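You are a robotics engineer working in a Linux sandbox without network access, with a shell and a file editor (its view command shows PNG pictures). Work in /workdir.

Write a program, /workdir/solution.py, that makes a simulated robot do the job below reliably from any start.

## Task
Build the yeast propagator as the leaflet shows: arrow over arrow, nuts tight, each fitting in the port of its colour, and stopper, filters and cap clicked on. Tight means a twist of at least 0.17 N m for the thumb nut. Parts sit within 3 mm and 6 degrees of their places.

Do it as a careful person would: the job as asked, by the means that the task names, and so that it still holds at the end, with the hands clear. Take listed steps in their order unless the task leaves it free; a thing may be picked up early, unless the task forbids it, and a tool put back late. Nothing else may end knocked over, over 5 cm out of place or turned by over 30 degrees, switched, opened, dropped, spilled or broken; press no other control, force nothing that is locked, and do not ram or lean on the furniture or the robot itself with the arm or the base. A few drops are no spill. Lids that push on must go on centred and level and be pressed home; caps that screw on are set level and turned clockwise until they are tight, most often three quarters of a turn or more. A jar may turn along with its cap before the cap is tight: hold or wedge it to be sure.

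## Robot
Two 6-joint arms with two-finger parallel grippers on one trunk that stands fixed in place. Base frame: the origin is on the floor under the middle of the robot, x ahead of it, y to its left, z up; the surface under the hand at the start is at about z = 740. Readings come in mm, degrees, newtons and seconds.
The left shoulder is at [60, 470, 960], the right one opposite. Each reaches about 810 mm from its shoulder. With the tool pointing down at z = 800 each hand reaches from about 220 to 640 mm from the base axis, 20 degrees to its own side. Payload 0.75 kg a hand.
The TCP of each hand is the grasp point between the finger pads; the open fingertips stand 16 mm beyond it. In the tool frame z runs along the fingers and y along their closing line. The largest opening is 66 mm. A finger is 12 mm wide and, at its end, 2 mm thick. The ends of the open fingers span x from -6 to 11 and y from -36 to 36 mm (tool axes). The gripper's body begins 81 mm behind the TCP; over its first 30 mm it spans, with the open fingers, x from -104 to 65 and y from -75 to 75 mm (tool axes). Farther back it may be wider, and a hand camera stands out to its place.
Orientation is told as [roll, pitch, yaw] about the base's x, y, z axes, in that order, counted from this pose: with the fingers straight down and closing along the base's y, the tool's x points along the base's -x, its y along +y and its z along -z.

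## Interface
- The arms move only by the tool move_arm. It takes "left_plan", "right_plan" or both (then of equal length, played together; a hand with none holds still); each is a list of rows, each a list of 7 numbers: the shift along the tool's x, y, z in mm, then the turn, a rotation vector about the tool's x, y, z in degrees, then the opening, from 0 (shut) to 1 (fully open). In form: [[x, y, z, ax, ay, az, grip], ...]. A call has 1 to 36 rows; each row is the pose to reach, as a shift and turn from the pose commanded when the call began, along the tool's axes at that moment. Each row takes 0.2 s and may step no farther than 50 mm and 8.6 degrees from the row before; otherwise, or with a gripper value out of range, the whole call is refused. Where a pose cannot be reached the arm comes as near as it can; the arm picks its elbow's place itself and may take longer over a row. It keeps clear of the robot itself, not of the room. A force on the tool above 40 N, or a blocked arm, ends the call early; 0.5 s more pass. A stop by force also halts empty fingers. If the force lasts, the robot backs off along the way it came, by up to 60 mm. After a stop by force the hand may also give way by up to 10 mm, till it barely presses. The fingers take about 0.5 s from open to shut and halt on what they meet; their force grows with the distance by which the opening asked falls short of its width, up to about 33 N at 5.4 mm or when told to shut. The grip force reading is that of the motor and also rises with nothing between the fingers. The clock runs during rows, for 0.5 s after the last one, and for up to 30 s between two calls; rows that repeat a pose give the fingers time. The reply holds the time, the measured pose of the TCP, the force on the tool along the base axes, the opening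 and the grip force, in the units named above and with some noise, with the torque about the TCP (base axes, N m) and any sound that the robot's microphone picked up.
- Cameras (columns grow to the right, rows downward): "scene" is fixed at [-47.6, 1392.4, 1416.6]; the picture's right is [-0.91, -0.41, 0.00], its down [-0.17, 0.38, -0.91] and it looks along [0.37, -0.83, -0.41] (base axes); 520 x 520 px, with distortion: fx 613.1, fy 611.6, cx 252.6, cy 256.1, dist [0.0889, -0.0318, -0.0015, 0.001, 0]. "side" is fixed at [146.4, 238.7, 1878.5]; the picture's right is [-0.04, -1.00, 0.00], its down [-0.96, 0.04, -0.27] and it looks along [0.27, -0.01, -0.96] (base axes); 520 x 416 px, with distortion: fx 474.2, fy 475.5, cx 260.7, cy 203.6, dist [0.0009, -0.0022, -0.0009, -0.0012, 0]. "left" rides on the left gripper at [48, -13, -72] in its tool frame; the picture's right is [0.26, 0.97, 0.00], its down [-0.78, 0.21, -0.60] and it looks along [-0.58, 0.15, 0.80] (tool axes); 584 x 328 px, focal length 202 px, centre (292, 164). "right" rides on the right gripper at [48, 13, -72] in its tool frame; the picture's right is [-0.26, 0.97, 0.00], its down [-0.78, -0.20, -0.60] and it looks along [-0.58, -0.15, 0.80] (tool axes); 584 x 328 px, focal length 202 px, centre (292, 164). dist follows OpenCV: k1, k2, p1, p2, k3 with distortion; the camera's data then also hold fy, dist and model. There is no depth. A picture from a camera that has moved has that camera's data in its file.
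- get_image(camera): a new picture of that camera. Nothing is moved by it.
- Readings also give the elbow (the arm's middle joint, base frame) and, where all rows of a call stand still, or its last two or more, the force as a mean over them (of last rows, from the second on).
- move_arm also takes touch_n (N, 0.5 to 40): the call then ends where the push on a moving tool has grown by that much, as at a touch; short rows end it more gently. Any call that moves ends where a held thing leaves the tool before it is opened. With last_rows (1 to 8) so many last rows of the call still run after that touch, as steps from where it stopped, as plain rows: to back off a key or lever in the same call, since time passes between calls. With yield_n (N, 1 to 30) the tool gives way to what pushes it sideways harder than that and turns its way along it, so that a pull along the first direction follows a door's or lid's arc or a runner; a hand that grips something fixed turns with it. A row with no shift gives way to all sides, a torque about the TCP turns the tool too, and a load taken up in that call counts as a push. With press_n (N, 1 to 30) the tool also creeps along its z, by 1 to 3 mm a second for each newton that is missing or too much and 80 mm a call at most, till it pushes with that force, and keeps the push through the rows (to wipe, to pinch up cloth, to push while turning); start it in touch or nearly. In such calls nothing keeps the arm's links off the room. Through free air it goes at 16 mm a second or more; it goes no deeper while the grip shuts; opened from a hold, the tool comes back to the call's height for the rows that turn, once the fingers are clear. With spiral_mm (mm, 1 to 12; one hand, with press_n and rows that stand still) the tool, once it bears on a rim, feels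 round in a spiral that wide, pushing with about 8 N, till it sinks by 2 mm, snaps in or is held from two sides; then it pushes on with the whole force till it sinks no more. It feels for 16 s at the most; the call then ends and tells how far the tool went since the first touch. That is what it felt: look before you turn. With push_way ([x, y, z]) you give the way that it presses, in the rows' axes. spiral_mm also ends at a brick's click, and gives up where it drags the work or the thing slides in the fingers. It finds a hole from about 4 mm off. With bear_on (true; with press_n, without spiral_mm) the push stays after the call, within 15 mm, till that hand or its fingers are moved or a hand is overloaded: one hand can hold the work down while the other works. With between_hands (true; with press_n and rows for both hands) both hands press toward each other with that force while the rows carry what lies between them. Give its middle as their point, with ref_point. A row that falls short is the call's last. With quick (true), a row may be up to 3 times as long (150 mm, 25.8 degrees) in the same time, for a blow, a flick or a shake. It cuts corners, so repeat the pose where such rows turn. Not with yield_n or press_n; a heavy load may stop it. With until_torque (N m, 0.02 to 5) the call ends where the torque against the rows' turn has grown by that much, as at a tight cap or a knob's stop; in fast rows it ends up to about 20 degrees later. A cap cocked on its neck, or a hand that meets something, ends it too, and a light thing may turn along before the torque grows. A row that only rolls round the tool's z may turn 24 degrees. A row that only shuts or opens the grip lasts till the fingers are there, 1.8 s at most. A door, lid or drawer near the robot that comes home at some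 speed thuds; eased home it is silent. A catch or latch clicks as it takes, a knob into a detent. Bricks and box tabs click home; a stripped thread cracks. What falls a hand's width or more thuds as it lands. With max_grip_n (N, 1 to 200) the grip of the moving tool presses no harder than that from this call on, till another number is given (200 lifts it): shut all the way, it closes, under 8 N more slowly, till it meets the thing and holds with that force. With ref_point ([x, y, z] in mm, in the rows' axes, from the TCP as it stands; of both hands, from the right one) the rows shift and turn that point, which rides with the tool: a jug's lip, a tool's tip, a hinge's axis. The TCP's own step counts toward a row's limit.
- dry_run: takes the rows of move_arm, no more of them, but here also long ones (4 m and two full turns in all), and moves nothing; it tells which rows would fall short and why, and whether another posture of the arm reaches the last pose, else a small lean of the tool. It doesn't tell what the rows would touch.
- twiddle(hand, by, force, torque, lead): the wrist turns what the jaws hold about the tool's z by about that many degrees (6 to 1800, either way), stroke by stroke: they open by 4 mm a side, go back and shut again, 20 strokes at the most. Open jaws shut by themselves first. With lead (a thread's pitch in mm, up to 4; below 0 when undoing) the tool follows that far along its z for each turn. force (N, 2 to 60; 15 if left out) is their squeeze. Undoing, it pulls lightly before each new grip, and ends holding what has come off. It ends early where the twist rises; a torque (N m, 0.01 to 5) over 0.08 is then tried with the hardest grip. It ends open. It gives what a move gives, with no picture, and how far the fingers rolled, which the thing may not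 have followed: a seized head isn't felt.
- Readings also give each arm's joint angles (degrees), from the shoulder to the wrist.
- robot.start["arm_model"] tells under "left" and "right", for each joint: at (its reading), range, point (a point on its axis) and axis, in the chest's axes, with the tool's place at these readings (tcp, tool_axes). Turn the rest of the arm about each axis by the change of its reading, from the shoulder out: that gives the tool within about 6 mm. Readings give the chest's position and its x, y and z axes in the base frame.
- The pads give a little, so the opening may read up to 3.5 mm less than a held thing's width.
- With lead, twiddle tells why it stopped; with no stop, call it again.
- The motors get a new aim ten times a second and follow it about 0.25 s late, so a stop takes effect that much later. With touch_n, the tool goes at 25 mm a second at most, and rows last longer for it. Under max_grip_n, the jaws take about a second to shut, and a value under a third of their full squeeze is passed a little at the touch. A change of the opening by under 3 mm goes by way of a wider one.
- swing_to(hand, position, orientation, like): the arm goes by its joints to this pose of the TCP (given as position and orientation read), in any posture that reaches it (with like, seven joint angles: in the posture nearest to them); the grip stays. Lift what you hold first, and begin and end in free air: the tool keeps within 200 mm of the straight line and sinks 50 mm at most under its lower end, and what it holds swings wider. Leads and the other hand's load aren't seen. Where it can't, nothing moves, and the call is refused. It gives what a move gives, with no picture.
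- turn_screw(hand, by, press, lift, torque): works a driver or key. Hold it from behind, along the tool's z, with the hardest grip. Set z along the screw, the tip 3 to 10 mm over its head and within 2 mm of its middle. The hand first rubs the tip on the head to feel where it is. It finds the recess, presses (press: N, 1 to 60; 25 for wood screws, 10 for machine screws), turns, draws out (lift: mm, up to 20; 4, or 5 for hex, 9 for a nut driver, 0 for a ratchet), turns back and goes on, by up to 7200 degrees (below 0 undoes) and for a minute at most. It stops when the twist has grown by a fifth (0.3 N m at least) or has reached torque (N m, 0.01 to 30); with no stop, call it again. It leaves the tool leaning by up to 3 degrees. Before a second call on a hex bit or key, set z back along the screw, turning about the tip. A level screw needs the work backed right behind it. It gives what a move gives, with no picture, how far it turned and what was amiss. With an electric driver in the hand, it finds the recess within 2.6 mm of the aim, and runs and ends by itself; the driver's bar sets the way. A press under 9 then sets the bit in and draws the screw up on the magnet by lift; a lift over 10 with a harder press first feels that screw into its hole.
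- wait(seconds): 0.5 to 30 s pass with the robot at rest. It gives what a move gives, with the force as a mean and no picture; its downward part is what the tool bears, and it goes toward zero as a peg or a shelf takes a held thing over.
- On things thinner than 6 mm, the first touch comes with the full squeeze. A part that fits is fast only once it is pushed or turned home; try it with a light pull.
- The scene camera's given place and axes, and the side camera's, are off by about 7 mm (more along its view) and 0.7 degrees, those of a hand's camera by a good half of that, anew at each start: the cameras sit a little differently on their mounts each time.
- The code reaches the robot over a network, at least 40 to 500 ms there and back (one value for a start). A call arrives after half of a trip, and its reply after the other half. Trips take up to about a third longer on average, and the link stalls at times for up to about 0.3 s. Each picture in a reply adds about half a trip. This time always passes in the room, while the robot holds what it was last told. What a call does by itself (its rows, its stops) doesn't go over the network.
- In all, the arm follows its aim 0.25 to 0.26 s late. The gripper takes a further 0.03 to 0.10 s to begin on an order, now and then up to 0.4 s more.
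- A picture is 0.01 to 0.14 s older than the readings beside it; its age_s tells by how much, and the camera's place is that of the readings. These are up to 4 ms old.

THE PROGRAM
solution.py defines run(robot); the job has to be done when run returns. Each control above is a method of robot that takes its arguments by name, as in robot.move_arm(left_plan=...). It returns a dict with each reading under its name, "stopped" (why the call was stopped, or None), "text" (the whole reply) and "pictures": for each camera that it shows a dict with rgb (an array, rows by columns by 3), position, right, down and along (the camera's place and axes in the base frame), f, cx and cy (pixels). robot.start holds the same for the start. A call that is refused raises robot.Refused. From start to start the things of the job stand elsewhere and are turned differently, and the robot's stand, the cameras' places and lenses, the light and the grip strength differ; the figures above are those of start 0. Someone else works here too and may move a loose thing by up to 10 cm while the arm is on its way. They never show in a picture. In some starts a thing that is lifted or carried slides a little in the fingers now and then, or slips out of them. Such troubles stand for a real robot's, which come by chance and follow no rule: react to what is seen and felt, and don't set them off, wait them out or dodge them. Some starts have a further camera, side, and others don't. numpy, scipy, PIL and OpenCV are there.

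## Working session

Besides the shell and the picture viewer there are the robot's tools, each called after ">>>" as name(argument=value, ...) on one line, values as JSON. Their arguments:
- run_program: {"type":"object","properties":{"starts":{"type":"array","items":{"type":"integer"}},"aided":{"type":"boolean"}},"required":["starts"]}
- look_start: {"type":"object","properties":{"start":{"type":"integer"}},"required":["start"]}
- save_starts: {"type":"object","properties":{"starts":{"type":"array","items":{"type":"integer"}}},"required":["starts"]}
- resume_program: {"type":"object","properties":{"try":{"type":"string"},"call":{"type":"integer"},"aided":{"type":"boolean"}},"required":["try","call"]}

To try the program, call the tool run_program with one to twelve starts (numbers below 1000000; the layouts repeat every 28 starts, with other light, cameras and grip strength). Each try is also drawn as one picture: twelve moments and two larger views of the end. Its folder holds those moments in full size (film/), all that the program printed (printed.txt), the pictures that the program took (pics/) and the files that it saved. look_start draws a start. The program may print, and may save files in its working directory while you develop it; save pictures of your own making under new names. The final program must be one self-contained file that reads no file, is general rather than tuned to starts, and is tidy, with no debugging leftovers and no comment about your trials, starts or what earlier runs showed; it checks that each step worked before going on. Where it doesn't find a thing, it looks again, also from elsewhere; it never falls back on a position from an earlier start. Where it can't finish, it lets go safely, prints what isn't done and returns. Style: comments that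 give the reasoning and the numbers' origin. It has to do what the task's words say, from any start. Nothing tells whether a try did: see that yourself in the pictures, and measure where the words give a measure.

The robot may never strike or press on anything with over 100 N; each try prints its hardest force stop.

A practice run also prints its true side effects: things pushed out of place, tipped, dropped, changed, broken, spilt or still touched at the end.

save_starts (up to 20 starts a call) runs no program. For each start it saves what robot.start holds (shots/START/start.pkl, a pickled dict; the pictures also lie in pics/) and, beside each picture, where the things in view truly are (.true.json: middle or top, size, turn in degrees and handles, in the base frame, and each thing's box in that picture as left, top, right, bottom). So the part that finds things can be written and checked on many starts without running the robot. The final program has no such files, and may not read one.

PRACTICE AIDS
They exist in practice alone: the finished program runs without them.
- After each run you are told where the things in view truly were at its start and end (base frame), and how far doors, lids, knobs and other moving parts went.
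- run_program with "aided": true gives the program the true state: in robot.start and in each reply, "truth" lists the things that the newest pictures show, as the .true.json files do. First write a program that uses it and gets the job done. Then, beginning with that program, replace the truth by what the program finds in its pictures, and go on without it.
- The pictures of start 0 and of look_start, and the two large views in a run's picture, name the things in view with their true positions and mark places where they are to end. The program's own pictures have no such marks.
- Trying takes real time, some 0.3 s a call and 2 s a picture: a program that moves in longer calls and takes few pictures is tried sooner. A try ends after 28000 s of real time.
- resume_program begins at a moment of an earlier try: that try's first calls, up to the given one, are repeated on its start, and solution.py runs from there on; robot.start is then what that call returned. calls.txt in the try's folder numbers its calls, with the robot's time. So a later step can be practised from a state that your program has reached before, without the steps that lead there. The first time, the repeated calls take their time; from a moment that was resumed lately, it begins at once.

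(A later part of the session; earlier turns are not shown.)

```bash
        return left > spare and (q > LOWEST).all() and (q < HIGHEST).all()

    def lag(self, q, way):
        """Reading less command, for joints that last rose (way 1), fell (-1) or shall rest (0)."""
        T, _, points = forward(q)
        out = polar(1 / 300, q[0])
        elbow = 0.62 * (points[3] - points[2]) @ out + 0.3 * (T[:3, 3] - points[3]) @ out
        shoulder = points[2] @ out + elbow      # both in proportion to gravity's torque
        rising = self.learnt[0] + (-0.17, 0.03 + 0.15 * shoulder, 0.15 * elbow, -0.22, -0.17, -0.1)
        falling = self.learnt[1] + (0.17, 0.45 + 1.15 * shoulder, 1.5 * elbow, 0.22, 0.17, 0.15)
        return (rising + falling) / 2 + way * (rising - falling) / 2

    def strain(self, q, wrench, point):
        """By how much the commands must lead for a force (N) and torque (N m) at a point."""
        _, axes, points = forward(q + self.chain.offsets)
        levers = (point - carry(self.base.pose, points)) / 1000
        return (axes * (np.cross(levers, wrench[:3]) + wrench[3:])).sum(1) / self.STIFFNESS

    def call(self, name, **arguments):
        reply = self.rig.call(name, **arguments)
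        if reply['stopped']:
            self.command = self.reading(reply)
        return reply

    def swing(self, T):
        """Goes by the joints, in free air. This also makes the command known again."""
        q = self.solve(T)[0]
        self.command = shifted(forward(q - self.lag(q, 0))[0], self.shoulder)
        angles = Rotation.from_matrix((self.command @ DOWN)[:3, :3]).as_euler('xyz', degrees=True)
        self.call('swing_to', hand=self.side, position=self.command[:3, 3].tolist(), orientation=angles.tolist(),
                  like=(np.insert(q, 2, 0) * self.signs).tolist())

    def play(self, commands, **options):
        """Sends commands (joint angles) as rows, within the limits of a row and of a call."""
        poses, former = [], self.command
        for q in commands:
            goal = shifted(forward(q)[0], self.shoulder)
            step = inverse(former) @ goal
            count = int(max(norm(step[:3, 3]) / 48, norm(turn_of(step)) / 8.2)) + 1
            poses += [former @ pose(step[:3, 3] * k / count, turn_of(step) * k / count) for k in range(1, count + 1)]
            former = goal
        while poses:
            rows, back = [], inverse(self.command)
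            while poses and len(rows) < 36 and norm(turn_of(back @ poses[0])) < 170:
                self.command = poses.pop(0)
                step = back @ self.command
                rows.append([*step[:3, 3].tolist(), *turn_of(step).tolist(), float(min(self.opening / OPEN, 1))])
            reply = self.call('move_arm', **{self.side + '_plan': rows}, **options)
            if reply['stopped']:
                raise Trouble(f"the {self.side} arm was stopped: {reply['stopped']}")
        return reply

    def follow(self, path, learn=True, rest=1, push=None, **options):
        """Takes the tool through the poses of a path, a row each. push is a wrench and its point."""
        commands, former, last_way = [], self.chain.q, None
        for T in path:
            q = self.solve(T, former[3] + self.chain.offsets[3])[0]
            way = np.sign(q - former) * (abs(q - former) > 0.03)
            if last_way is None:    # first takes up the friction, so that all joints set off together
                commands.append(former - self.lag(former, way))
            elif not way.any():
                way = last_way
            commands.append(q - self.lag(q, way))
            former, last_way = q, way
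        if push is not None:
            commands = [c + self.strain(q, *push) for c in commands]
        start = self.chain.q
        reply = self.play(commands + commands[-1:] * rest, **options)
        miss = self.chain.q - q
        if learn:
            self.learnt += 0.6 * miss.clip(-0.6, 0.6) * np.array([way > 0, way < 0])
        log('follow', self.side, path[-1][:3, 3], 'off', (self.pose - path[-1])[:3, 3], 'way', way.astype(int), 'miss', miss, 'F', reply[self.side + '_wrist_force'])  # DEBUG
        return reply

    def line(self, start, goal, step=45.0):
        """Poses from start to goal, about step apart and closer at the ends. They turn with the
        waist, so that the arm reaches all of them if it reaches both ends."""
        waists = [self.azimuth(T[:3, 3]) for T in (start, goal)]
        a, b = (spin(Z, -w) @ shifted(T, -self.shoulder) for w, T in zip(waists, (start, goal)))
        turn = turn_of(inverse(a) @ b)
        length = max(norm(goal[:3, 3] - start[:3, 3]), 6 * norm(turn_of(inverse(start) @ goal)))
        count = int(1.3 * length / step) + 1
        shares = np.linspace(0, 1, count + 1)[1:]
        shares = shares - 0.3 * np.sin(2 * np.pi * shares) / (2 * np.pi)
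        return [shifted(spin(Z, waists[0] + s * (waists[1] - waists[0]))
                        @ placed(a @ pose(turn=s * turn), a[:3, 3] + s * (b - a)[:3, 3]), self.shoulder) for s in shares]

    def move(self, goal, step=45.0, **options):
        return self.follow(self.line(self.pose, goal, step), **options)

    def settle(self, goal, point=None, across=0.5, along=1.0, tries=4):
        """Corrects until a point that rides on the tool (the TCP) is where the goal wants it."""
        point = np.zeros(3) if point is None else point
        for _ in range(tries):
            off = carry(self.pose, point) - carry(goal, point)
            if norm(off[:2]) < across and abs(off[2]) < along and norm(turn_of(inverse(goal) @ self.pose)) < 0.4 + across / 2:
                break
            self.move(goal, 10)

    def grip(self, opening, rest=3, **options):
        """Sets the opening (mm) while the joints rest in the middle of their friction."""
        self.opening = opening
        q = self.chain.q
        return self.play([q - self.lag(q, 0)] * rest, **options)

    def look(self, *wary):
        """Takes a picture and learns from it. Gives the share of each thing's edges that match."""
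        view = self.snap()
        keep(self.rig, view)  # DEBUG
        shares = view.study(wary)
        log('look', self.side, ' '.join(f'{t.name}:{s:.2f}' for t, s in shares.items() if t in wary or s < .5))  # DEBUG
        return shares

    def snap(self):
        return self.view(self.rig.robot.get_image(camera=self.side)['pictures'][self.side])
EOF
sed -i 's/^log = lambda \*a: None  # DEBUG/log = keep = lambda *a: None  # DEBUG/' src/a_geometry.py
cat > src/g_rig.py <<'EOF'


# ---------------------------------------------------------------------------- the table

# The rack's slots: part, shape, colour of its head, height of that colour, length under the head.
RACKED = (('acidity probe', PROBE, 'red', 123, 95), ('oxygen probe', PROBE, 'blue', 123, 95),
          ('temperature probe', PROBE, 'green', 123, 95), ('air pipe', PIPE, None, 0, 98),
          ('sample pipe', PIPE, 'yellow', 119, 98), ('condenser', CONDENSER, 'purple', 155, 22))
# In the order in which they are looked for: the large and plain ones first.
LOOSE = (('head plate', PLATE), ('stand', STAND), ('gasket', GASKET), ('rack', RACK), ('baffle cage', CAGE),
         ('vessel', VESSEL), ('nut 1', NUT), ('nut 2', NUT), ('nut 3', NUT), ('exhaust filter', EXHAUST_FILTER),
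         ('cap', CAP), ('stopper', STOPPER), ('air filter', AIR_FILTER), ('impeller 1', IMPELLER), ('impeller 2', IMPELLER))
# Poses for the first look round: x, y, z, heading, tilt. They turn every joint, to show its offset.
SURVEY = dict(
    left=((330, 330, 1060, 0, 0), (330, 300, 1100, -30, -15), (290, 600, 1050, 10, 0), (440, 520, 1020, 0, 0),
          (400, 420, 1010, 70, 0), (420, 330, 1020, -80, 0), (420, 280, 1020, 25, 20), (440, 180, 1030, 0, 10),
          (400, 60, 1010, -50, 15), (300, 100, 1010, -20, 0)),
    right=((300, -300, 1030, 10, 0), (430, -250, 1010, 0, 10), (520, -150, 1010, 15, 20), (420, -80, 1010, -10, 15),
           (380, -180, 1000, 100, 0), (330, 0, 1000, 70, 15), (380, -100, 1000, -40, 0), (290, -120, 1040, 20, 0),
           (320, -200, 1100, 45, -15)))
PARKED = dict(left=hand((290, 520, 1080), 10), right=hand((290, -330, 1080), 30))


class Rig:
    """Both arms and the parts on the table: finding them, and moving among them."""

    def __init__(self, robot):
        self.robot, self.world = robot, World()
        self.left, self.right = Arm(self, 'left'), Arm(self, 'right')
        self.reply = robot.start
        self.parts = {}
        for name, shape in LOOSE:
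            self.parts[name] = Thing(self.world, name, shape, None, np.eye(4), spread())
        for slot, (name, shape, _, _, length) in enumerate(RACKED):
            self.parts[name] = Thing(self.world, name, shape, self.parts['rack'],
                                     pose((slot * SLOT_PITCH, 0, RACK_TOP - length)), spread(0.3, 0, 0.3, 0))
        self.stand = self.parts['stand']

    def call(self, name, **arguments):
        self.reply = getattr(self.robot, name)(**arguments)
        self.note()
        return self.reply

    def note(self):
        for arm in self.world.arms:
            arm.note(self.reply)

    def riders(self, thing):
        """All parts that sit on a thing."""
        return [r for t in self.parts.values() if t.parent is thing for r in [t] + self.riders(t)]

    def locate(self, plan, thing, near=None):
        if thing.shape is RACK:
            heads = [(slot, colour, height) for slot, (name, _, colour, height, _) in enumerate(RACKED) if colour]
            looks = [ring(colour, height, 0, 6, 1 / len(heads), at=(slot * SLOT_PITCH, 0)) for slot, colour, height in heads]
        else:
            looks = LOOKS[thing.shape]
        found = plan.locate(thing, looks, self.riders(thing), near)
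        if found:
            thing.play = spread(0, 3 * any(r[5].any() for r in looks), 4, 0)
        return found

    def survey(self):
        """Looks all over the table, calibrates the arms and finds the parts."""
        views = []
        for arm in (self.right, self.left):
            arm.swing(PARKED[arm.side])
        for arm in (self.left, self.right):
            for x, y, z, heading, tilt in SURVEY[arm.side]:
                arm.move(hand((x, y, z), heading, tilt), rest=2)
                views.append(arm.snap())
            arm.move(PARKED[arm.side])
        keep(self, views)  # DEBUG
        self.calibrate(views)

    def calibrate(self, views):
        for arm in self.world.arms:
            own = [view for view in views if view.arm is arm]
            balance(arm, own)
            for view in own[:4]:
                view.recall()
                view.fit(arm.tips)
        agree(self.world, views)
        rough = self.world.cov.copy()
        plan = Plan(views)
        missing = [name for name, _ in LOOSE if not self.locate(plan, self.parts[name])]
        # Now that all edges are paired, everything is learnt once more from all of them together.
        self.world.cov = rough
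        for thing in self.world.things:
            thing.doubt(thing.play / 4)
        for view in views:
            view.recall()
            view.study()
        self.note()
        return missing

    # ------------------------------------------------------------------------ keeping clear

    def obstacles(self, arm, skip=()):
        """Points on everything that the arm's gripper and load must not touch."""
        other = self.left if arm is self.right else self.right
        solids = [(t.shape, t.pose) for t in self.world.things if t is not arm.held and t not in skip]
        solids += other.gripper(other.pose, other.width) + [(LENS, other.pose)]
        return np.vstack([carry(T, shape.skin) for shape, T in solids])

    @staticmethod
    def clearance(arm, T, width, points, load=None):
        """The least gap between the gripper at pose T, with a load, and the points or the table."""
        solids = arm.gripper(T, width) + [(LENS, T)] + ([(load.shape, T @ load.local)] if load else [])
        least = 50.0
        for shape, P in solids:
            near = points[norm(points - carry(P, shape.middle), axis=1) < shape.size + least]
            least = min(least, shape.gaps(carry(inverse(P), near)).min(initial=least))
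        return least

    def travel(self, arm, goal):
        """Goes to a pose, rising on the way as far as it takes to clear everything."""
        start, points = arm.pose, self.obstacles(arm)
        gap = functools.partial(self.clearance, arm, width=max(arm.width, arm.opening), points=points, load=arm.held)
        needed = min(20, gap(start) - 2, gap(goal) - 2)
        best = None
        for height in [0, *np.arange(min(start[2, 3], goal[2, 3]) + 30, 1200, 30)]:
            corners = [start] + [self.raised(arm, T, height) for T in (start, goal) if T[2, 3] < height] + [goal]
            legs = list(zip(corners, corners[1:]))
            least = min(gap(T) for a, b in legs for T in arm.line(a, b, 25))
            if best is None or least > best[0]:
                best = least, legs
            if least >= needed:
                break
        log('travel', arm.side, height, round(needed), round(best[0]))  # DEBUG
        arm.follow([T for a, b in best[1] for T in arm.line(a, b) + [b]])

    @staticmethod
    def raised(arm, T, height):
        """The pose at another height, drawn in towards the shoulder until the arm reaches it."""
        T = placed(T, (*T[:2, 3], height))
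        for _ in range(40):
            if arm.reaches(T):
                break
            T = shifted(T, polar(-5, arm.azimuth(T[:3, 3])))
        return T
EOF
python build.py && cat > t11.py <<'EOF'
import sys,time,types
from dv import *
def offline(run):
    L=load(run); rig=c.Rig(types.SimpleNamespace(start=L[0])); V=[]
    for i,h,p in pics(L):
        rig.reply=L[i]['last']; rig.note(); V.append(getattr(rig,h).view(p))
    return rig,V
TRUE={'stand':'propagator stand','vessel':'culture vessel','gasket':'vessel gasket','nut':'thumb nut','condenser':'exhaust condenser'}
def errors(rig,s):
    E={}
    for t in rig.world.things:
        n=t.name.rstrip(' 123'); n=TRUE.get(n,n)
        d=[(t.middle[:2]-x['centre'][:2],x['yaw']) for x in lay.things(s) if x['name']==n]
        if d: E[t.name]=min(d,key=lambda v:np.hypot(*v[0]))
    m=np.mean([v[0] for v in E.values()],0)
    return f"mean{m} worst {max((round(np.hypot(*(v[0]-m)),1),k) for k,v in E.items())} yaw "+' '.join(f"{c.wrap(c.turn_of(rig.parts[k].pose)[2]-E[k][1]-o,p):.1f}" for k,o,p in (('stand',90,360),('head plate',90,360),('baffle cage',45,90),('impeller 1',0,60),('impeller 2',0,60)) if k in E)
def one(s):
    out=[]; c.log=lambda *a: out.append(a)
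    rig,V=offline(f'008_start{s}'); t=time.time(); miss=rig.calibrate(V)
    r=f'{s} t{time.time()-t:.0f} missing {miss} {errors(rig,s)}\n'
    for a in rig.world.arms: r+='   '+params(a)+'\n'
    r+='   '+' '.join(f'{a[1][:5]}:'+'/'.join(f'{x:.2f},{y:.2f}' for x,y in sorted(a[2],key=lambda r:-r[0]-2*r[1])[:2]).replace('0.','.') for a in out if a[0]=='locate')
    r+='\n   '+str([a[1:4] for a in out if a[0]=='moved'])
    return r
if __name__=='__main__':
    from multiprocessing import Pool
    cv2.setNumThreads(1)
    for r in Pool(2).map(one,list(map(int,sys.argv[1:]))): print(r)
EOF
OMP_NUM_THREADS=1 python t11.py 0 7
```

```text
0 t9 missing [] mean[6.37 2.27] worst (np.float64(1.6), 'impeller 2') yaw 0.1 -0.1 -0.4 3.6 -0.4
   left dq[ 0.65  0.23 -0.65 -1.93 -0.62 -4.6 ] base[-0.28  4.58  0.07][-0.24  0.09  0.  ] cam[ 1.73  1.37 -2.7 ][ 0.44 -0.07  0.36]
   right dq[-1.93  0.3  -0.72  6.91 -1.12  1.71] base[ 1.58 -5.74  3.26][ 0.2   0.12 -0.01] cam[-3.22  0.72  4.57][ 0.09 -0.44  0.05]
   head :1.11,.88 stand:.95,.90/.95,.87 gaske:.80,.97 rack:.81,.78/.64,.40 baffl:.95,.92 vesse:.25,.65/.19,.65 nut 1:.88,.95/.89,.89 nut 2:.89,.89/.91,.82 nut 3:.91,.83 exhau:.75,.87 cap:.90,.81 stopp:.87,.88 air f:.69,.81 impel:.80,.82/.78,.79 impel:.78,.82/.66,.33
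   [('exhaust filter', np.float32(0.53), np.float32(0.86)), ('stopper', np.float32(0.59), np.float32(0.9)), ('cap', np.float32(0.49), np.float32(0.64)), ('exhaust filter', np.float32(0.49), np.float32(0.8)), ('stopper', np.float32(0.31), np.float32(0.87)), ('cap', np.float32(0.53), np.float32(0.78))]
7 t9 missing ['vessel'] mean[ 1.4  -2.58] worst (np.float64(6.3), 'gasket') yaw -0.5 -0.4 -0.6 -2.1 2.0
   left dq[-0.47  0.13  0.41 -0.29 -3.27  2.31] base[-2.9   2.18  2.52][ 0.01 -0.22 -0.  ] cam[-0.74  0.79  6.22][-0.16 -0.11  0.18]
   right dq[-0.39  0.04 -0.38 -0.17  1.19  2.21] base[-0.26 -0.07  2.02][ 0.11  0.23 -0.  ] cam[-1.86 -1.32 -2.79][ 0.16 -0.02  0.27]
   head :1.20,.83 stand:.79,.87/.79,.87 gaske:.87,.88 rack:.80,.67/.52,.70 baffl:1.01,.85 vesse:.17,.42/.12,.42 nut 1:.92,.86/.94,.81 nut 2:.94,.82/.91,.83 nut 3:.91,.83 exhau:.73,.90 cap:.92,.74 stopp:.86,.89 air f:.78,.70 impel:.84,.77/.83,.67 impel:.83,.67/.78,.24
   []
```

```bash
cd /workdir; ls; wc -l src/*.py; cat build.py; cat src/a_geometry.py src/b_shapes.py
```

```text
arm1.pkl
arm1.py
ba1.pkl
ba1.py
base.py
blobs0.py
build.py
core.py
dv.py
ef.py
kin.py
lay.py
pics
prep.pkl
prof.py
runs
shots
solution.py
src
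start0
t1.py
t10.py
t11.py
t2.py
t3.py
t4.py
t5.py
t6.py
t7.py
t8.py
t9.py
tools.py
tube.py
v
  126 src/a_geometry.py
  152 src/b_shapes.py
  284 src/c_estimate.py
   62 src/d_eye.py
  265 src/e_find.py
  146 src/f_arm.py
  141 src/g_rig.py
 1176 total
import glob,sys
def source(): return ''.join(open(f).read() for f in sorted(glob.glob('/workdir/src/[a-z]_*.py')))
def final(): return ''.join(l for l in source().splitlines(True) if '# DEBUG' not in l)
if __name__=='__main__':
    open('/workdir/core.py','w').write(source())
    if 'final' in sys.argv: open('/workdir/solution.py','w').write(final())
"""Builds the yeast propagator of the leaflet with two soft arms and their hand cameras.

The arms' readings are off by several degrees, while the fits leave half a millimetre. So the
program first calibrates each arm against the parts themselves, and then keeps one estimate of
arms and parts that every further picture refines. Lengths are in mm, angles in degrees.
"""
import functools
import itertools

import cv2
import numpy as np
from scipy.spatial import ConvexHull
from scipy.spatial.transform import Rotation

TABLE = 740.0
RAD = np.pi / 180
X, Y, Z = np.eye(3)
norm = np.linalg.norm
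log = keep = lambda *a: None  # DEBUG


class Trouble(Exception):
    """A step did not work out; the text tells how."""


# ---------------------------------------------------------------------------- poses

def pose(at=(0, 0, 0), turn=(0, 0, 0)):
    """A 4 x 4 pose from a place and a rotation vector."""
    T = np.eye(4)
    T[:3, :3] = cv2.Rodrigues(np.asarray(turn, float) * RAD)[0]
    T[:3, 3] = at
    return T


def spin(axis, angle):
    return pose(turn=axis * angle)


def inverse(T):
    out = np.eye(4)
    out[:3, :3] = T[:3, :3].T
    out[:3, 3] = -T[:3, 3] @ T[:3, :3]
    return out


def carry(T, points):
    return np.asarray(points, float) @ T[:3, :3].T + T[:3, 3]


def turn_of(T):
    return Rotation.from_matrix(T[:3, :3]).as_rotvec(degrees=True)


def placed(T, at):
    out = T.copy()
    out[:3, 3] = at
    return out


def shifted(T, by):
    return placed(T, T[:3, 3] + by)


def bearing(v):
    return np.arctan2(v[1], v[0]) / RAD


def polar(radius, angle, z=0.0):
    angle = np.asarray(angle, float) * RAD
    return np.stack(np.broadcast_arrays(radius * np.cos(angle), radius * np.sin(angle), z), -1)


def wrap(angle, period=360):
    return (angle + period / 2) % period - period / 2


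def lean(T):
    """Angle between a pose's z axis and the vertical."""
    return np.arccos(np.clip(T[2, 2], -1, 1)) / RAD


# ---------------------------------------------------------------------------- kinematics

DOWN = spin(Y, 180)                    # the tool's orientation that reads [0, 0, 0]
UPPER_ARM = np.array([59.55, 0, 300])  # link lengths, from the joints' places in arm_model
FOREARM = 300.0
HAND = 199.8
LOWEST = np.array([-175, -104, 2, -175, -105, -175.])
HIGHEST = np.array([175, 70, 178, 175, 126, 175.])


def hand(at, heading, tilt=0.0):
    """A tool pose with a level closing line. The fingers lean by tilt towards the heading."""
    return pose(at, Z * heading) @ spin(Y, -tilt) @ DOWN


def heading_of(T):
    return wrap(bearing(T[:3, 1]) - 90)


def forward(q):
    """Tool pose, joint axes and points on them for joint angles q, seen from the shoulder."""
    T, axes, points = np.eye(4), [], []
    links = (0 * Z, UPPER_ARM, FOREARM * Z, 0 * Z, 0 * Z, 0 * Z)
    for axis, angle, link in zip((Z, Y, Y, Z, Y, Z), q, (0 * Z,) + links):
        T = T @ pose(link, axis * angle)
        axes.append(T[:3, :3] @ axis)
        points.append(T[:3, 3])
    return T @ pose(HAND * Z), np.array(axes), np.array(points)


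def backward(T, roll=0.0):
    """Joint angles for a tool pose seen from the shoulder, and the reach that is left over. Of the
    wrist's two postures it takes the one whose forearm roll is nearer to roll."""
    wrist = T[:3, 3] - HAND * T[:3, 2]
    upper, far = norm(UPPER_ARM), norm(wrist)
    crook = np.arctan2(UPPER_ARM[0], UPPER_ARM[2])
    bend = np.arccos(np.clip((far ** 2 - upper ** 2 - FOREARM ** 2) / (2 * upper * FOREARM), -1, 1))
    shoulder = (np.arctan2(norm(wrist[:2]), wrist[2]) - crook
                - np.arctan2(FOREARM * np.sin(bend), upper + FOREARM * np.cos(bend)))
    q = [bearing(wrist), shoulder / RAD, (bend + crook) / RAD]
    rest = inverse(spin(Z, q[0]) @ spin(Y, q[1] + q[2])) @ T
    side = 1 if rest[:3, 2] @ polar(1, roll) >= 0 else -1
    q += [bearing(side * rest[:2, 2]), side * lean(rest), bearing(side * rest[2, :2] * (-1, 1))]
    return np.array(q), upper + FOREARM - far


# ---------------------------------------------------------------------------- shapes

def tube(radius, low, high, edges='', bore=0.0, at=(0, 0)):
    """An upright tube. Edges that show in pictures: top, bottom, inner top, inner foot, sides."""
    return (at[0], at[1], bore, radius, low, high), edges


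def block(low, high, turn=0.0):
    return carry(spin(Z, turn), list(itertools.product(*zip(low, high))))


def around(make, count):
    """What make(angle) gives, for count equal angles."""
    return [item for k in range(count) for item in make(360 * k / count)]


def arrow(z):
    corners = [(-90.3, 0, z), (-75.3, 9, z), (-75.3, -9, z)]
    return list(itertools.combinations(corners, 2))


class Shape:
    """Tubes and convex blocks that hide what lies behind them, and edges to fit to pictures."""
    GAP = 0.75      # spacing of the points on the edges

    def __init__(self, tubes=(), blocks=(), lines=(), clear=False):
        self.tubes = np.array([t for t, _ in tubes], float).reshape(-1, 6)
        self.planes = [np.unique(ConvexHull(b).equations.round(5), axis=0) for b in blocks]
        self.clear = clear
        rows = []       # point, tangent, count along the edge, signed radius on a side, edge number
        for (x, y, bore, radius, low, high), edges in tubes:
            centre = np.array([x, y, 0])
            for mark, r, z in (('t', radius, high), ('b', radius, low), ('i', bore, high), ('f', bore, low)):
                if mark in edges:
                    a = np.linspace(0, 360, int(2 * np.pi * r / self.GAP), endpoint=False)
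                    self._edge(rows, centre + polar(r, a, z), polar(1, a + 90))
            for r in (radius, -radius) if 's' in edges else ():
                self._edge(rows, self._between(centre + low * Z, centre + high * Z), Z, r)
        for a, b in np.array(lines, float).reshape(-1, 2, 3):
            self._edge(rows, self._between(a, b), (b - a) / norm(b - a))
        self.edges = np.vstack(rows) if rows else np.zeros((0, 9))
        skin = [np.array([x, y, 0]) + polar(radius, np.linspace(0, 360, 8 + int(radius * 1.3)), z)
                for x, y, _, radius, low, high in self.tubes
                for z in np.linspace(low, high, 2 + int((high - low) / 8))]
        for b in blocks:
            hull = ConvexHull(b)
            skin += [np.linspace(b[i], b[j], 2 + int(norm(b[i] - b[j]) / 6))
                     for face in hull.simplices for i, j in itertools.combinations(face, 2)]
        self.skin = np.unique(np.vstack(skin + [self.edges[::8, :3]]).round(1), axis=0)
        self.middle = (self.skin.min(0) + self.skin.max(0)) / 2
        self.size = norm(self.skin - self.middle, axis=1).max()

    def _between(self, a, b):
        """Points along a straight edge, short of its corners."""
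        step = (b - a) / norm(b - a)
        return a + np.arange(1, norm(b - a) - 0.99, self.GAP)[:, None] * step

    @staticmethod
    def _edge(rows, points, tangent, side=0.0):
        part = np.zeros((len(points), 9))
        part[:, :3], part[:, 3:6], part[:, 6] = points, tangent, np.arange(len(points))
        part[:, 7:] = side, len(rows)
        rows.append(part)

    def outline(self, eye, gap):
        """Edge points about gap apart, as seen from eye, with their tangents and edge numbers."""
        rows = self.edges[self.edges[:, 6] % max(1, round(gap / self.GAP)) == 0]
        away = eye[:2] - rows[:, :2]
        far = norm(away, axis=1) + 1e-9
        angle = np.arctan2(away[:, 1], away[:, 0]) + np.arccos(np.clip(rows[:, 7] / far, -1, 1))
        points = rows[:, :3] + polar(rows[:, 7], angle / RAD)
        keep = far > 1.5 * abs(rows[:, 7])
        return points[keep], rows[keep, 3:6], rows[keep, 8]

    def hides(self, eye, points, margin):
        """Which points lie behind the shape, grown by margin, as seen from eye."""
        rays = points - eye
        hidden = np.zeros(len(points), bool)
        if len(self.tubes) and not self.clear:
            x, y, bore, radius, low, high = self.tubes.T
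            rise = rays[:, 2:] + 1e-9
            ends = np.clip([(low - margin - eye[2]) / rise, (high + margin - eye[2]) / rise], 0, 1)
            first, last = ends.min(0), ends.max(0)
            x, y = eye[0] - x, eye[1] - y
            a = (rays[:, :2] ** 2).sum(1, keepdims=True) + 1e-9
            b = rays[:, :1] * x + rays[:, 1:2] * y
            nearest, at_first, at_last = (a * t * t + 2 * b * t + x * x + y * y
                                          for t in (np.clip(-b / a, first, last), first, last))
            in_bore = (bore > 0) & (np.maximum(at_first, at_last) < (bore - margin) ** 2)
            hidden |= ((last > first) & (nearest < (radius + margin) ** 2) & ~in_bore).any(1)
        for planes in self.planes:
            rate = rays @ planes[:, :3].T + 1e-12
            cross = (margin - planes[:, :3] @ eye - planes[:, 3]) / rate
            hidden |= (np.where(rate < 0, cross, 0).max(1).clip(0)
                       < np.where(rate > 0, cross, 1).min(1).clip(None, 1))
        return hidden

    def gaps(self, points):
        """Distances of points from the shape, too small rather than too large."""
        gaps = [(points @ p[:, :3].T + p[:, 3]).max(1) for p in self.planes]
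        for x, y, bore, radius, low, high in self.tubes:
            r, z = norm(points[:, :2] - (x, y), axis=1), points[:, 2]
            gaps.append(np.max([r - radius, bore - r, z - high, low - z], axis=0))
        return np.min(gaps, axis=0)


# All sizes are measured in close-ups. Each part's origin is the middle of its lowest face; the x
# axes of stand and head plate point away from their arrows.
STUDS = polar(83.1, [0, 125, -125])
PORTS = {colour: polar(43.1, angle) for colour, angle in dict(
    red=30, white=90, black=150, yellow=-150, green=-90, blue=-30).items()}
SLOT_PITCH = 46.0
RACK_TOP = 108.0

STAND = Shape([tube(100, 0, 32, 'tb'), tube(96, 32, 36), tube(72, 36, 44, 'tbf', bore=65.8)]
              + [tube(5, 36, 139.5, 's', at=s) for s in STUDS]
              + [tube(2.9, 139.5, 160, 's', at=s) for s in STUDS], lines=arrow(36))
VESSEL = Shape([tube(65, 0, 5), tube(65, 5, 100, 'fs', bore=62), tube(69, 100, 105, 'ti', bore=62)], clear=True)
CAGE = Shape([tube(60, 0, 4, 'ti', bore=52), tube(7.5, 0, 12), tube(4, 12, 76, 's')],
             around(lambda a: [block((52, -1, 4), (60, 1, 85), a)], 4),
             around(lambda a: [carry(spin(Z, a), [(9, y, 4), (51, y, 4)]) for y in (-3.7, 3.7)]
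                    + [carry(spin(Z, a), [(60, 0, 10), (60, 0, 85)])], 4))
IMPELLER = Shape([tube(9, 0, 28, 'ti', bore=4.3)], around(lambda a: [block((9, -1, 0), (25, 1, 13.5), a)], 6),
                 around(lambda a: [carry(spin(Z, a), [(10, y, 13.5), (25, y, 13.5)]) for y in (-1, 1)], 6))
GASKET = Shape([tube(61.5, 0, 8, 'f', bore=57), tube(69, 8, 12, 'ti', bore=57)])
PLATE = Shape([tube(96, 0, 6.2, 'tb'), tube(14, 6.2, 28, 'ts', bore=8.2)]
              + [tube(11.4, 6.2, 14, 'tb', bore=6, at=p) for p in PORTS.values()]
              + [tube(3.5, 6, 6.2, 't', at=s) for s in STUDS], lines=arrow(6.2))
NUT = Shape([tube(8, 0, 9.3), tube(12.5, 9.3, 24, 'tbs')])
PROBE = Shape([tube(6, 0, 95, 's'), tube(8.9, 95, 125, 'ts'), tube(5, 125, 135, 'ts')])
PIPE = Shape([tube(3, 0, 80, 's'), tube(6, 86, 98), tube(8.9, 98, 120, 'ts'), tube(4, 120, 131, 'ts')])
CONDENSER = Shape([tube(8, 0, 22, 's'), tube(13.2, 22, 66, 's'), tube(13, 66, 72.4, 'tb'), tube(4, 72.4, 83, 'ts')])
STOPPER = Shape([tube(5.7, 0, 11, 's'), tube(8.6, 11, 25.8, 'tbs')])
EXHAUST_FILTER = Shape([tube(8.8, 0, 18, 's'), tube(19, 18, 24, 'tbs'), tube(3.5, 26, 33.3, 'ts')])
AIR_FILTER = Shape([tube(8.8, 0, 18, 's'), tube(15, 18, 24, 'tbs'), tube(3.3, 26, 33.3, 's')])
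CAP = Shape([tube(8.2, 0, 19.2, 'tbs')])
RACK = Shape(blocks=[block((-27, -18, 96), (257, 18, RACK_TOP)), block((-27, -33, 0), (257, 33, 6))]
             + [block((x, -18, 6), (x + 5, 18, 96)) for x in (-27, 252)])

# The gripper in the tool's axes. A finger is a wedge whose inner face is y = 0 at its tip.
FINGER = [np.array([(x, y, z) for xs, ys, z in (((-1.3, 8.4), (0, 2), 16), ((-22, 21), (5, 27), -46))
                    for x in xs for y in ys]), block((-24, 5, -81), (32, 42, -46))]
FINGERS = {side: Shape(blocks=[b * (1, side, 1) for b in FINGER]) for side in (1, -1)}
PALM = Shape(blocks=[block((-28, -75, -115), (32, 75, -78)), block((-30, -32, -240), (30, 32, -115)),
                     block((-111, -22, -138), (-28, 22, -90))])
LENS = Shape(blocks=[block((32, -32, -111), (68, 32, -64))])
OPEN = 65.9
# The outline of the open fingers, as the hand's own camera sees it.
FINGERTIPS = Shape(lines=[(np.array(line) + OPEN / 2 * Y) * (1, side, 1) for side in (1, -1) for line in (
    [(8.38, 1.95, 16), (14.47, 15.06, -14)], [(-1.31, 0, 16), (-11.87, 2.88, -14)], [(-1.31, 0, 16), (8.38, 0, 16)])])
```

```bash
cd /workdir; cat src/c_estimate.py src/d_eye.py
```

```text
# ---------------------------------------------------------------------------- the estimate

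def spread(lean=0.0, yaw=0.0, across=0.0, along=0.0):
    """Standard deviations of a frame's turns and shifts, about and along its own axes."""
    return np.array([lean, lean, yaw, across, across, along], float)


class World:
    """All frames, with one covariance over the six corrections that each of them may get."""

    def __init__(self):
        self.frames, self.things, self.arms = [], [], []
        self.cov = np.zeros((0, 0))

    def state(self):
        """All that fitting changes, so that a guess can be tried and taken back."""
        return self.cov.copy(), [dict(vars(frame)) for frame in self.frames]

    def restore(self, state):
        self.cov = state[0].copy()
        for frame, values in zip(self.frames, state[1]):
            vars(frame).update(values)

    def absorb(self, effect, information, pull):
        """Kalman step for a measurement of effect @ corrections, given by its normal equations."""
        link = self.cov @ effect.T
        gain = link @ np.linalg.inv(np.eye(6) + information @ effect @ link)
        self.cov -= gain @ information @ link.T
        self.cov = (self.cov + self.cov.T) / 2
        for frame, step in zip(self.frames, (gain @ pull).reshape(-1, 6)):
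            frame.nudge(step)


class Frame:
    """An uncertain pose relative to a parent frame, or to the robot's base."""

    def __init__(self, world, parent, local, sigma):
        self.world, self.parent, self.local = world, parent, local
        self.rows = slice(len(world.cov), len(world.cov) + 6)
        world.frames.append(self)
        world.cov = np.pad(world.cov, (0, 6))
        self.doubt(sigma)

    @property
    def pose(self):
        return self.local if self.parent is None else self.parent.pose @ self.local

    def doubt(self, sigma, keep=1.0):
        """Adds uncertainty; keep is the share of the former error that lasts."""
        cov = self.world.cov
        cov[self.rows] *= keep
        cov[:, self.rows] *= keep
        cov[self.rows, self.rows] += np.diag(np.square(sigma))

    def attach(self, parent, sigma, at=None):
        """Hangs the frame on another parent, at a pose in the base frame or where it is."""
        at = self.pose if at is None else at
        self.parent = parent
        self.local = at if parent is None else inverse(parent.pose) @ at
        self.doubt(sigma, keep=0)

    def nudge(self, step):
        self.local = self.local @ pose(step[3:], step[:3])

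    def motions(self, point):
        """Turn and shift of a point that rides on this frame, for each of its own corrections."""
        T = self.pose
        axes = T[:3, :3].T
        return np.block([[axes.T, np.zeros((3, 3))], [np.cross(axes, point - T[:3, 3]).T * RAD, axes.T]])

    def effect(self, point):
        """The same for all corrections in the world, through the chain of parents."""
        out = np.zeros((6, len(self.world.cov))) if self.parent is None else self.parent.effect(point)
        out[:, self.rows] = self.motions(point)
        return out


class Chain(Frame):
    """An arm from shoulder to tool. Its six corrections are the offsets of the joints' readings."""

    def __init__(self, world, parent, sigma):
        super().__init__(world, parent, np.eye(4), sigma)
        self.offsets = np.zeros(6)
        self.read(np.zeros(6))

    def read(self, q):
        self.q = q
        self.local, self.axes, self.points = forward(q + self.offsets)

    def nudge(self, step):
        self.offsets = self.offsets + step
        self.read(self.q)

    def motions(self, point):
        T = self.parent.pose
        axes = self.axes @ T[:3, :3].T
        return np.vstack([axes.T, np.cross(axes, point - carry(T, self.points)).T * RAD])


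class Thing(Frame):
    """A frame with a shape. Its play is how far it may have moved without the program's doing."""

    def __init__(self, world, name, shape, parent, local, sigma):
        super().__init__(world, parent, local, sigma)
        self.name, self.shape, self.play = name, shape, spread()

    @property
    def middle(self):
        return carry(self.pose, self.shape.middle)


# ---------------------------------------------------------------------------- pictures

class View:
    """One picture of a hand camera, with the readings of both arms at that moment."""
    STEP = 0.5      # px between the samples across an edge
    SAMPLES = np.random.default_rng(0).normal(size=(6, 700))

    def __init__(self, arm, picture):
        self.arm, self.world = arm, arm.world
        self.rgb, self.f = picture['rgb'], picture['f']
        self.centre = np.array([picture['cx'], picture['cy']]) - 0.5    # pixel 0 spans 0 to 1
        self.limits = np.array(self.rgb.shape[1::-1]) - 1
        self.readings = [(a, a.chain.q, a.width) for a in self.world.arms]

    def recall(self):
        for arm, q, width in self.readings:
            arm.read(q, width)

    def balanced(self, blur=0.6):
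        """The picture with its colour cast taken out, scaled so that the table's brightness is 1."""
        return cv2.GaussianBlur(self.rgb * self.arm.gains.astype(np.float32), (0, 0), blur)

    def image(self):
        return self.balanced()

    def pixels(self, points, camera):
        p = carry(inverse(camera), points)
        return p[..., :2] / np.maximum(p[..., 2:], 1e-3) * self.f + self.centre

    def shows(self, pixels, border=3):
        return ((pixels > border) & (pixels < self.limits - border)).all(-1)

    def unhidden(self, points, eye, things, own=None):
        """Which points neither a thing nor a gripper hides."""
        solids = [(t.shape, t.pose, -0.3 if t is own else 0.0) for t in things]
        solids += [(shape, T, 1.2 if arm is self.arm else 3.0) for arm in self.world.arms
                   for shape, T in arm.gripper(arm.tool.pose, arm.width)]
        rays = points - eye
        lengths = norm(rays, axis=1)
        seen = np.ones(len(points), bool)
        for shape, T, margin in solids:
            centre = carry(T, shape.middle) - eye
            along = (rays @ centre / lengths).clip(0, lengths)
            near = seen & (centre @ centre - 2 * along * (rays @ centre / lengths) + along ** 2
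                           < (shape.size + 4) ** 2)
            if near.any():
                back = inverse(T)
                seen[near] = ~shape.hides(carry(back, eye), carry(back, points[near]), margin)
        return seen

    def edge_points(self, thing, T, camera):
        """For the thing at pose T: pixels of its visible edges, their normals, and how far each
        moves along its normal when the thing turns about its middle or shifts."""
        eye, middle = camera[:3, 3], carry(T, thing.shape.middle)
        gap = max(2.5 * norm(middle - eye) / self.f, thing.shape.size / 30)
        points, tangents, numbers = thing.shape.outline(carry(inverse(T), eye), gap)
        tangents = tangents @ T[:3, :3].T
        seen = self.shows(self.pixels(carry(T, points), camera))
        if seen.any() and thing.shape is not FINGERTIPS:
            former, thing.local = thing.local, thing.local @ inverse(thing.pose) @ T
            seen[seen] = self.unhidden(carry(T, points[seen]), eye, self.world.things, thing)
            thing.local = former
        points, tangents = carry(T, points[seen]), tangents[seen]
        pixels = self.pixels(points, camera)
        slopes = np.stack([self.pixels(points + 0.1 * e, camera) - pixels for e in (X, Y, Z)], -1) * 10
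        normals = np.einsum('nij,nj->ni', slopes, tangents)[:, ::-1] * (1, -1)
        normals /= norm(normals, axis=1, keepdims=True) + 1e-9
        shift = np.einsum('ni,nij->nj', normals, slopes)
        self.debug_points = points, numbers[seen]  # DEBUG
        return pixels, normals, np.hstack([np.cross(points - middle, shift) * RAD, shift])

    def edges_across(self, pixels, normals, reach):
        """Along each normal: offsets, how surely an edge lies there (0 to 1), and its exact offset."""
        offsets = np.arange(-reach - 1, reach + 1.1, self.STEP)
        colours = 0
        for aside in (-1, 0, 1):
            p = (pixels + aside * normals[:, ::-1] * (1, -1))[:, None] + offsets[:, None] * normals[:, None]
            colours += cv2.remap(self.image, p.astype(np.float32), None, cv2.INTER_LINEAR,
                                 borderMode=cv2.BORDER_REPLICATE) / 3
        change = colours[:, 3:] - colours[:, :-3]
        grey = change.mean(-1, keepdims=True)
        # Shading changes the brightness and hardly the hue, so a change of hue counts more.
        slope = np.sqrt(grey[..., 0] ** 2 + 3 * ((change - grey) ** 2).sum(-1))
        before, here, after = slope[:, :-2], slope[:, 1:-1], slope[:, 2:]
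        offsets = offsets[1:-4] + 1.5 * self.STEP
        contrast = here / (colours[:, 2:-3].mean(-1) + 0.3)
        sure = np.where((here > before) & (here >= after), contrast ** 2 / (contrast ** 2 + 0.035 ** 2), 0)
        exact = offsets + self.STEP * np.clip((before - after) / (2 * (before + after) - 4 * here - 1e-9), -1, 1)
        return offsets, sure.astype(np.float32), exact, contrast

    def best_guess(self, pixels, normals, moves, cov):
        """Tries poses all over the uncertainty, since the nearest edges may be the wrong ones."""
        values, vectors = np.linalg.eigh(cov)
        root = vectors * np.sqrt(values.clip(0))
        moves = moves @ root
        sigma = np.percentile(norm(moves, axis=1), 90)
        if sigma < 0.5:
            return np.zeros(6)
        offsets, sure, _, _ = self.edges_across(pixels, normals, min(3 * sigma + 2, 40) // 1)
        best, width = np.zeros(6), 1.4
        rows = np.arange(len(pixels))[:, None]
        while width * sigma > 0.4:
            blur = max(0.6, 0.2 * width * sigma) / self.STEP
            near = (cv2.GaussianBlur(sure, (0, 1), blur) * blur * 2.5).clip(0, 1)
            tries = best[:, None] + width * self.SAMPLES
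            columns = np.rint((moves @ tries - offsets[0]) / self.STEP).astype(int)
            score = near[rows, columns.clip(0, len(offsets) - 1)].mean(0) - 0.004 * (tries ** 2).sum(0)
            best, width = tries[:, score.argmax()], width * 0.35
        return root @ best

    def match(self, thing):
        """Fits a thing's edges. Gives the share of them that were found and the measurement for
        the estimate, or None where too little of the thing is in view."""
        camera, start, middle = self.arm.camera.pose, thing.pose, thing.middle
        effect = thing.effect(middle) - self.arm.camera.effect(middle)
        cov = effect @ self.world.cov @ effect.T
        step = np.zeros(6)
        for tolerance in (None, 1.2, 0.8):
            T = pose(middle + step[3:], step[:3]) @ shifted(start, -middle)
            pixels, normals, moves = self.edge_points(thing, T, camera)
            if len(pixels) < 12:
                return None
            if tolerance is None:
                step = self.best_guess(pixels, normals, moves, cov)
                continue
            _, sure, exact, contrast = self.edges_across(pixels, normals, 3)
            pick = (np.sqrt(contrast) * (sure > 0) * np.exp(-0.5 * (exact / tolerance) ** 2)).argmax(1)
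            sure, found = (a[np.arange(len(pick)), pick] for a in (sure, exact))
            found = found + moves @ step
            # Neighbouring points share their errors, so a thing counts as 40 points of 0.35 px at most.
            worth = min(0.5, 40 / len(pixels)) / 0.35 ** 2
            for _ in range(4):
                miss = found - moves @ step
                weights = sure / (1 + (miss / (0.6 * tolerance)) ** 2) ** 2
                information, pull = worth * (moves.T * weights) @ moves, worth * moves.T @ (weights * found)
                step = np.linalg.solve(np.eye(6) + cov @ information, cov @ pull)
        self.last = thing, pixels, miss, sure, moves, step  # DEBUG
        return np.mean(sure * (abs(miss) < 1.0)), effect, information, pull

    def fit(self, thing, wary=False):
        """Lets the estimate learn from a thing's edges if they match, and gives their share. Where
        the thing matches clearly better within its play, it is taken to have moved."""
        found = self.match(thing)
        if found is None:
            return None
        if thing.play.any() and (wary or found[0] < 0.6):
            state = self.world.state()
            thing.doubt(thing.play)
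            moved = self.match(thing)
            if moved is not None and moved[0] > max(found[0] + 0.12, MATCH + (0 if wary else 0.2)):
                log('moved', thing.name, round(found[0], 2), round(moved[0], 2), self.last[-1])  # DEBUG
                found = moved
            else:
                self.world.restore(state)
        if found[0] > MATCH:
            self.world.absorb(*found[1:])
        return found[0]

    def study(self, wary=()):
        """Fits the things in view, the largest in the picture first. Gives their shares."""
        camera, sizes = self.arm.camera.pose, {}
        for thing in self.world.things:
            ray = thing.middle - camera[:3, 3]
            if len(thing.shape.edges) and norm(ray) < 420 + thing.shape.size and ray @ camera[:3, 2] > -thing.shape.size:
                sizes[thing] = thing.shape.size / norm(ray)
        shares = {thing: self.fit(thing, thing in wary) for thing in sorted(sizes, key=sizes.get, reverse=True)}
        return {thing: share for thing, share in shares.items() if share is not None}


MATCH = 0.42    # share of a thing's edges that must be found; on the bare table it is about 0.1


# ---------------------------------------------------------------------------- an arm's readings

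class Limb:
    """Where an arm truly is: its readings, corrected by what the pictures have taught."""
    SLACK = spread(0.06, 0.06, 0.3, 0.3)    # what joint offsets and camera mount leave unexplained

    def __init__(self, world, side, start):
        self.world, self.side = world, side
        sign = 1 if side == 'left' else -1
        self.signs = np.array([-sign, 1, 0, 1, -sign, 1, -sign])    # of the seven joint readings
        self.shoulder = np.array(start['chest position']).round() + start['arm_model'][side]['point'][1]
        self.base = Frame(world, None, pose(self.shoulder), spread(0.1, 0.1, 2, 2))
        self.chain = Chain(world, self.base, (1.5, 1.5, 1.5, 4, 4, 5))
        self.tool = Frame(world, self.chain, np.eye(4), self.SLACK)
        # The camera's given place, less a small offset of its own, is a reading of the tool's pose.
        read, seen = self.reading(start), self.camera_reading(start['pictures'][side])
        self.mount = placed(inverse(read) @ seen, (48.35, -12.8 * sign, -72.4))
        self.camera_offset = (seen - read @ self.mount)[:3, 3]
        self.camera = Frame(world, self.tool, self.mount, spread(0.4, 0.4, 2.5, 6))
        self.tips = Thing(world, 'fingertips', FINGERTIPS, self.tool, np.eye(4), spread(0.05, 0.05, 0.1, 0.2))
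        self.gains = np.ones(3)
        self.note(start)
        world.arms.append(self)

    def reading(self, reply):
        T = pose(reply[self.side + '_position'])
        T[:3, :3] = Rotation.from_euler('xyz', reply[self.side + '_orientation'], degrees=True).as_matrix()
        return T @ DOWN

    @staticmethod
    def camera_reading(picture):
        u, _, v = np.linalg.svd(np.transpose([picture['right'], picture['down'], picture['along']]))
        T = pose(picture['position'])
        T[:3, :3] = u @ v
        return T

    def joints(self, reading, roll):
        return backward(shifted(reading, -self.shoulder), roll)[0]

    def note(self, reply):
        roll = reply[self.side + '_joint angles'][4] * self.signs[4]
        self.read(self.joints(self.reading(reply), roll), reply[self.side + '_grip_width'])

    def read(self, q, width):
        """Takes new readings. What was learnt about the slack fades as the joints turn."""
        keep = np.exp(-max(0, norm(q - self.chain.q) - 0.1) / 25)
        self.tool.local = pose(keep * self.tool.local[:3, 3], keep * turn_of(self.tool.local))
        self.tool.doubt(self.SLACK * np.sqrt(1 - keep ** 2), keep)
        self.chain.read(q)
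        self.width = width

    def view(self, picture):
        reading = shifted(self.camera_reading(picture), -self.camera_offset) @ inverse(self.mount)
        self.read(self.joints(reading, self.chain.q[3]), self.width)
        return View(self, picture)

    @staticmethod
    def gripper(T, width):
        """The gripper's solids at tool pose T."""
        return [(PALM, T)] + [(FINGERS[s], T @ pose(s * width / 2 * Y)) for s in FINGERS]
```

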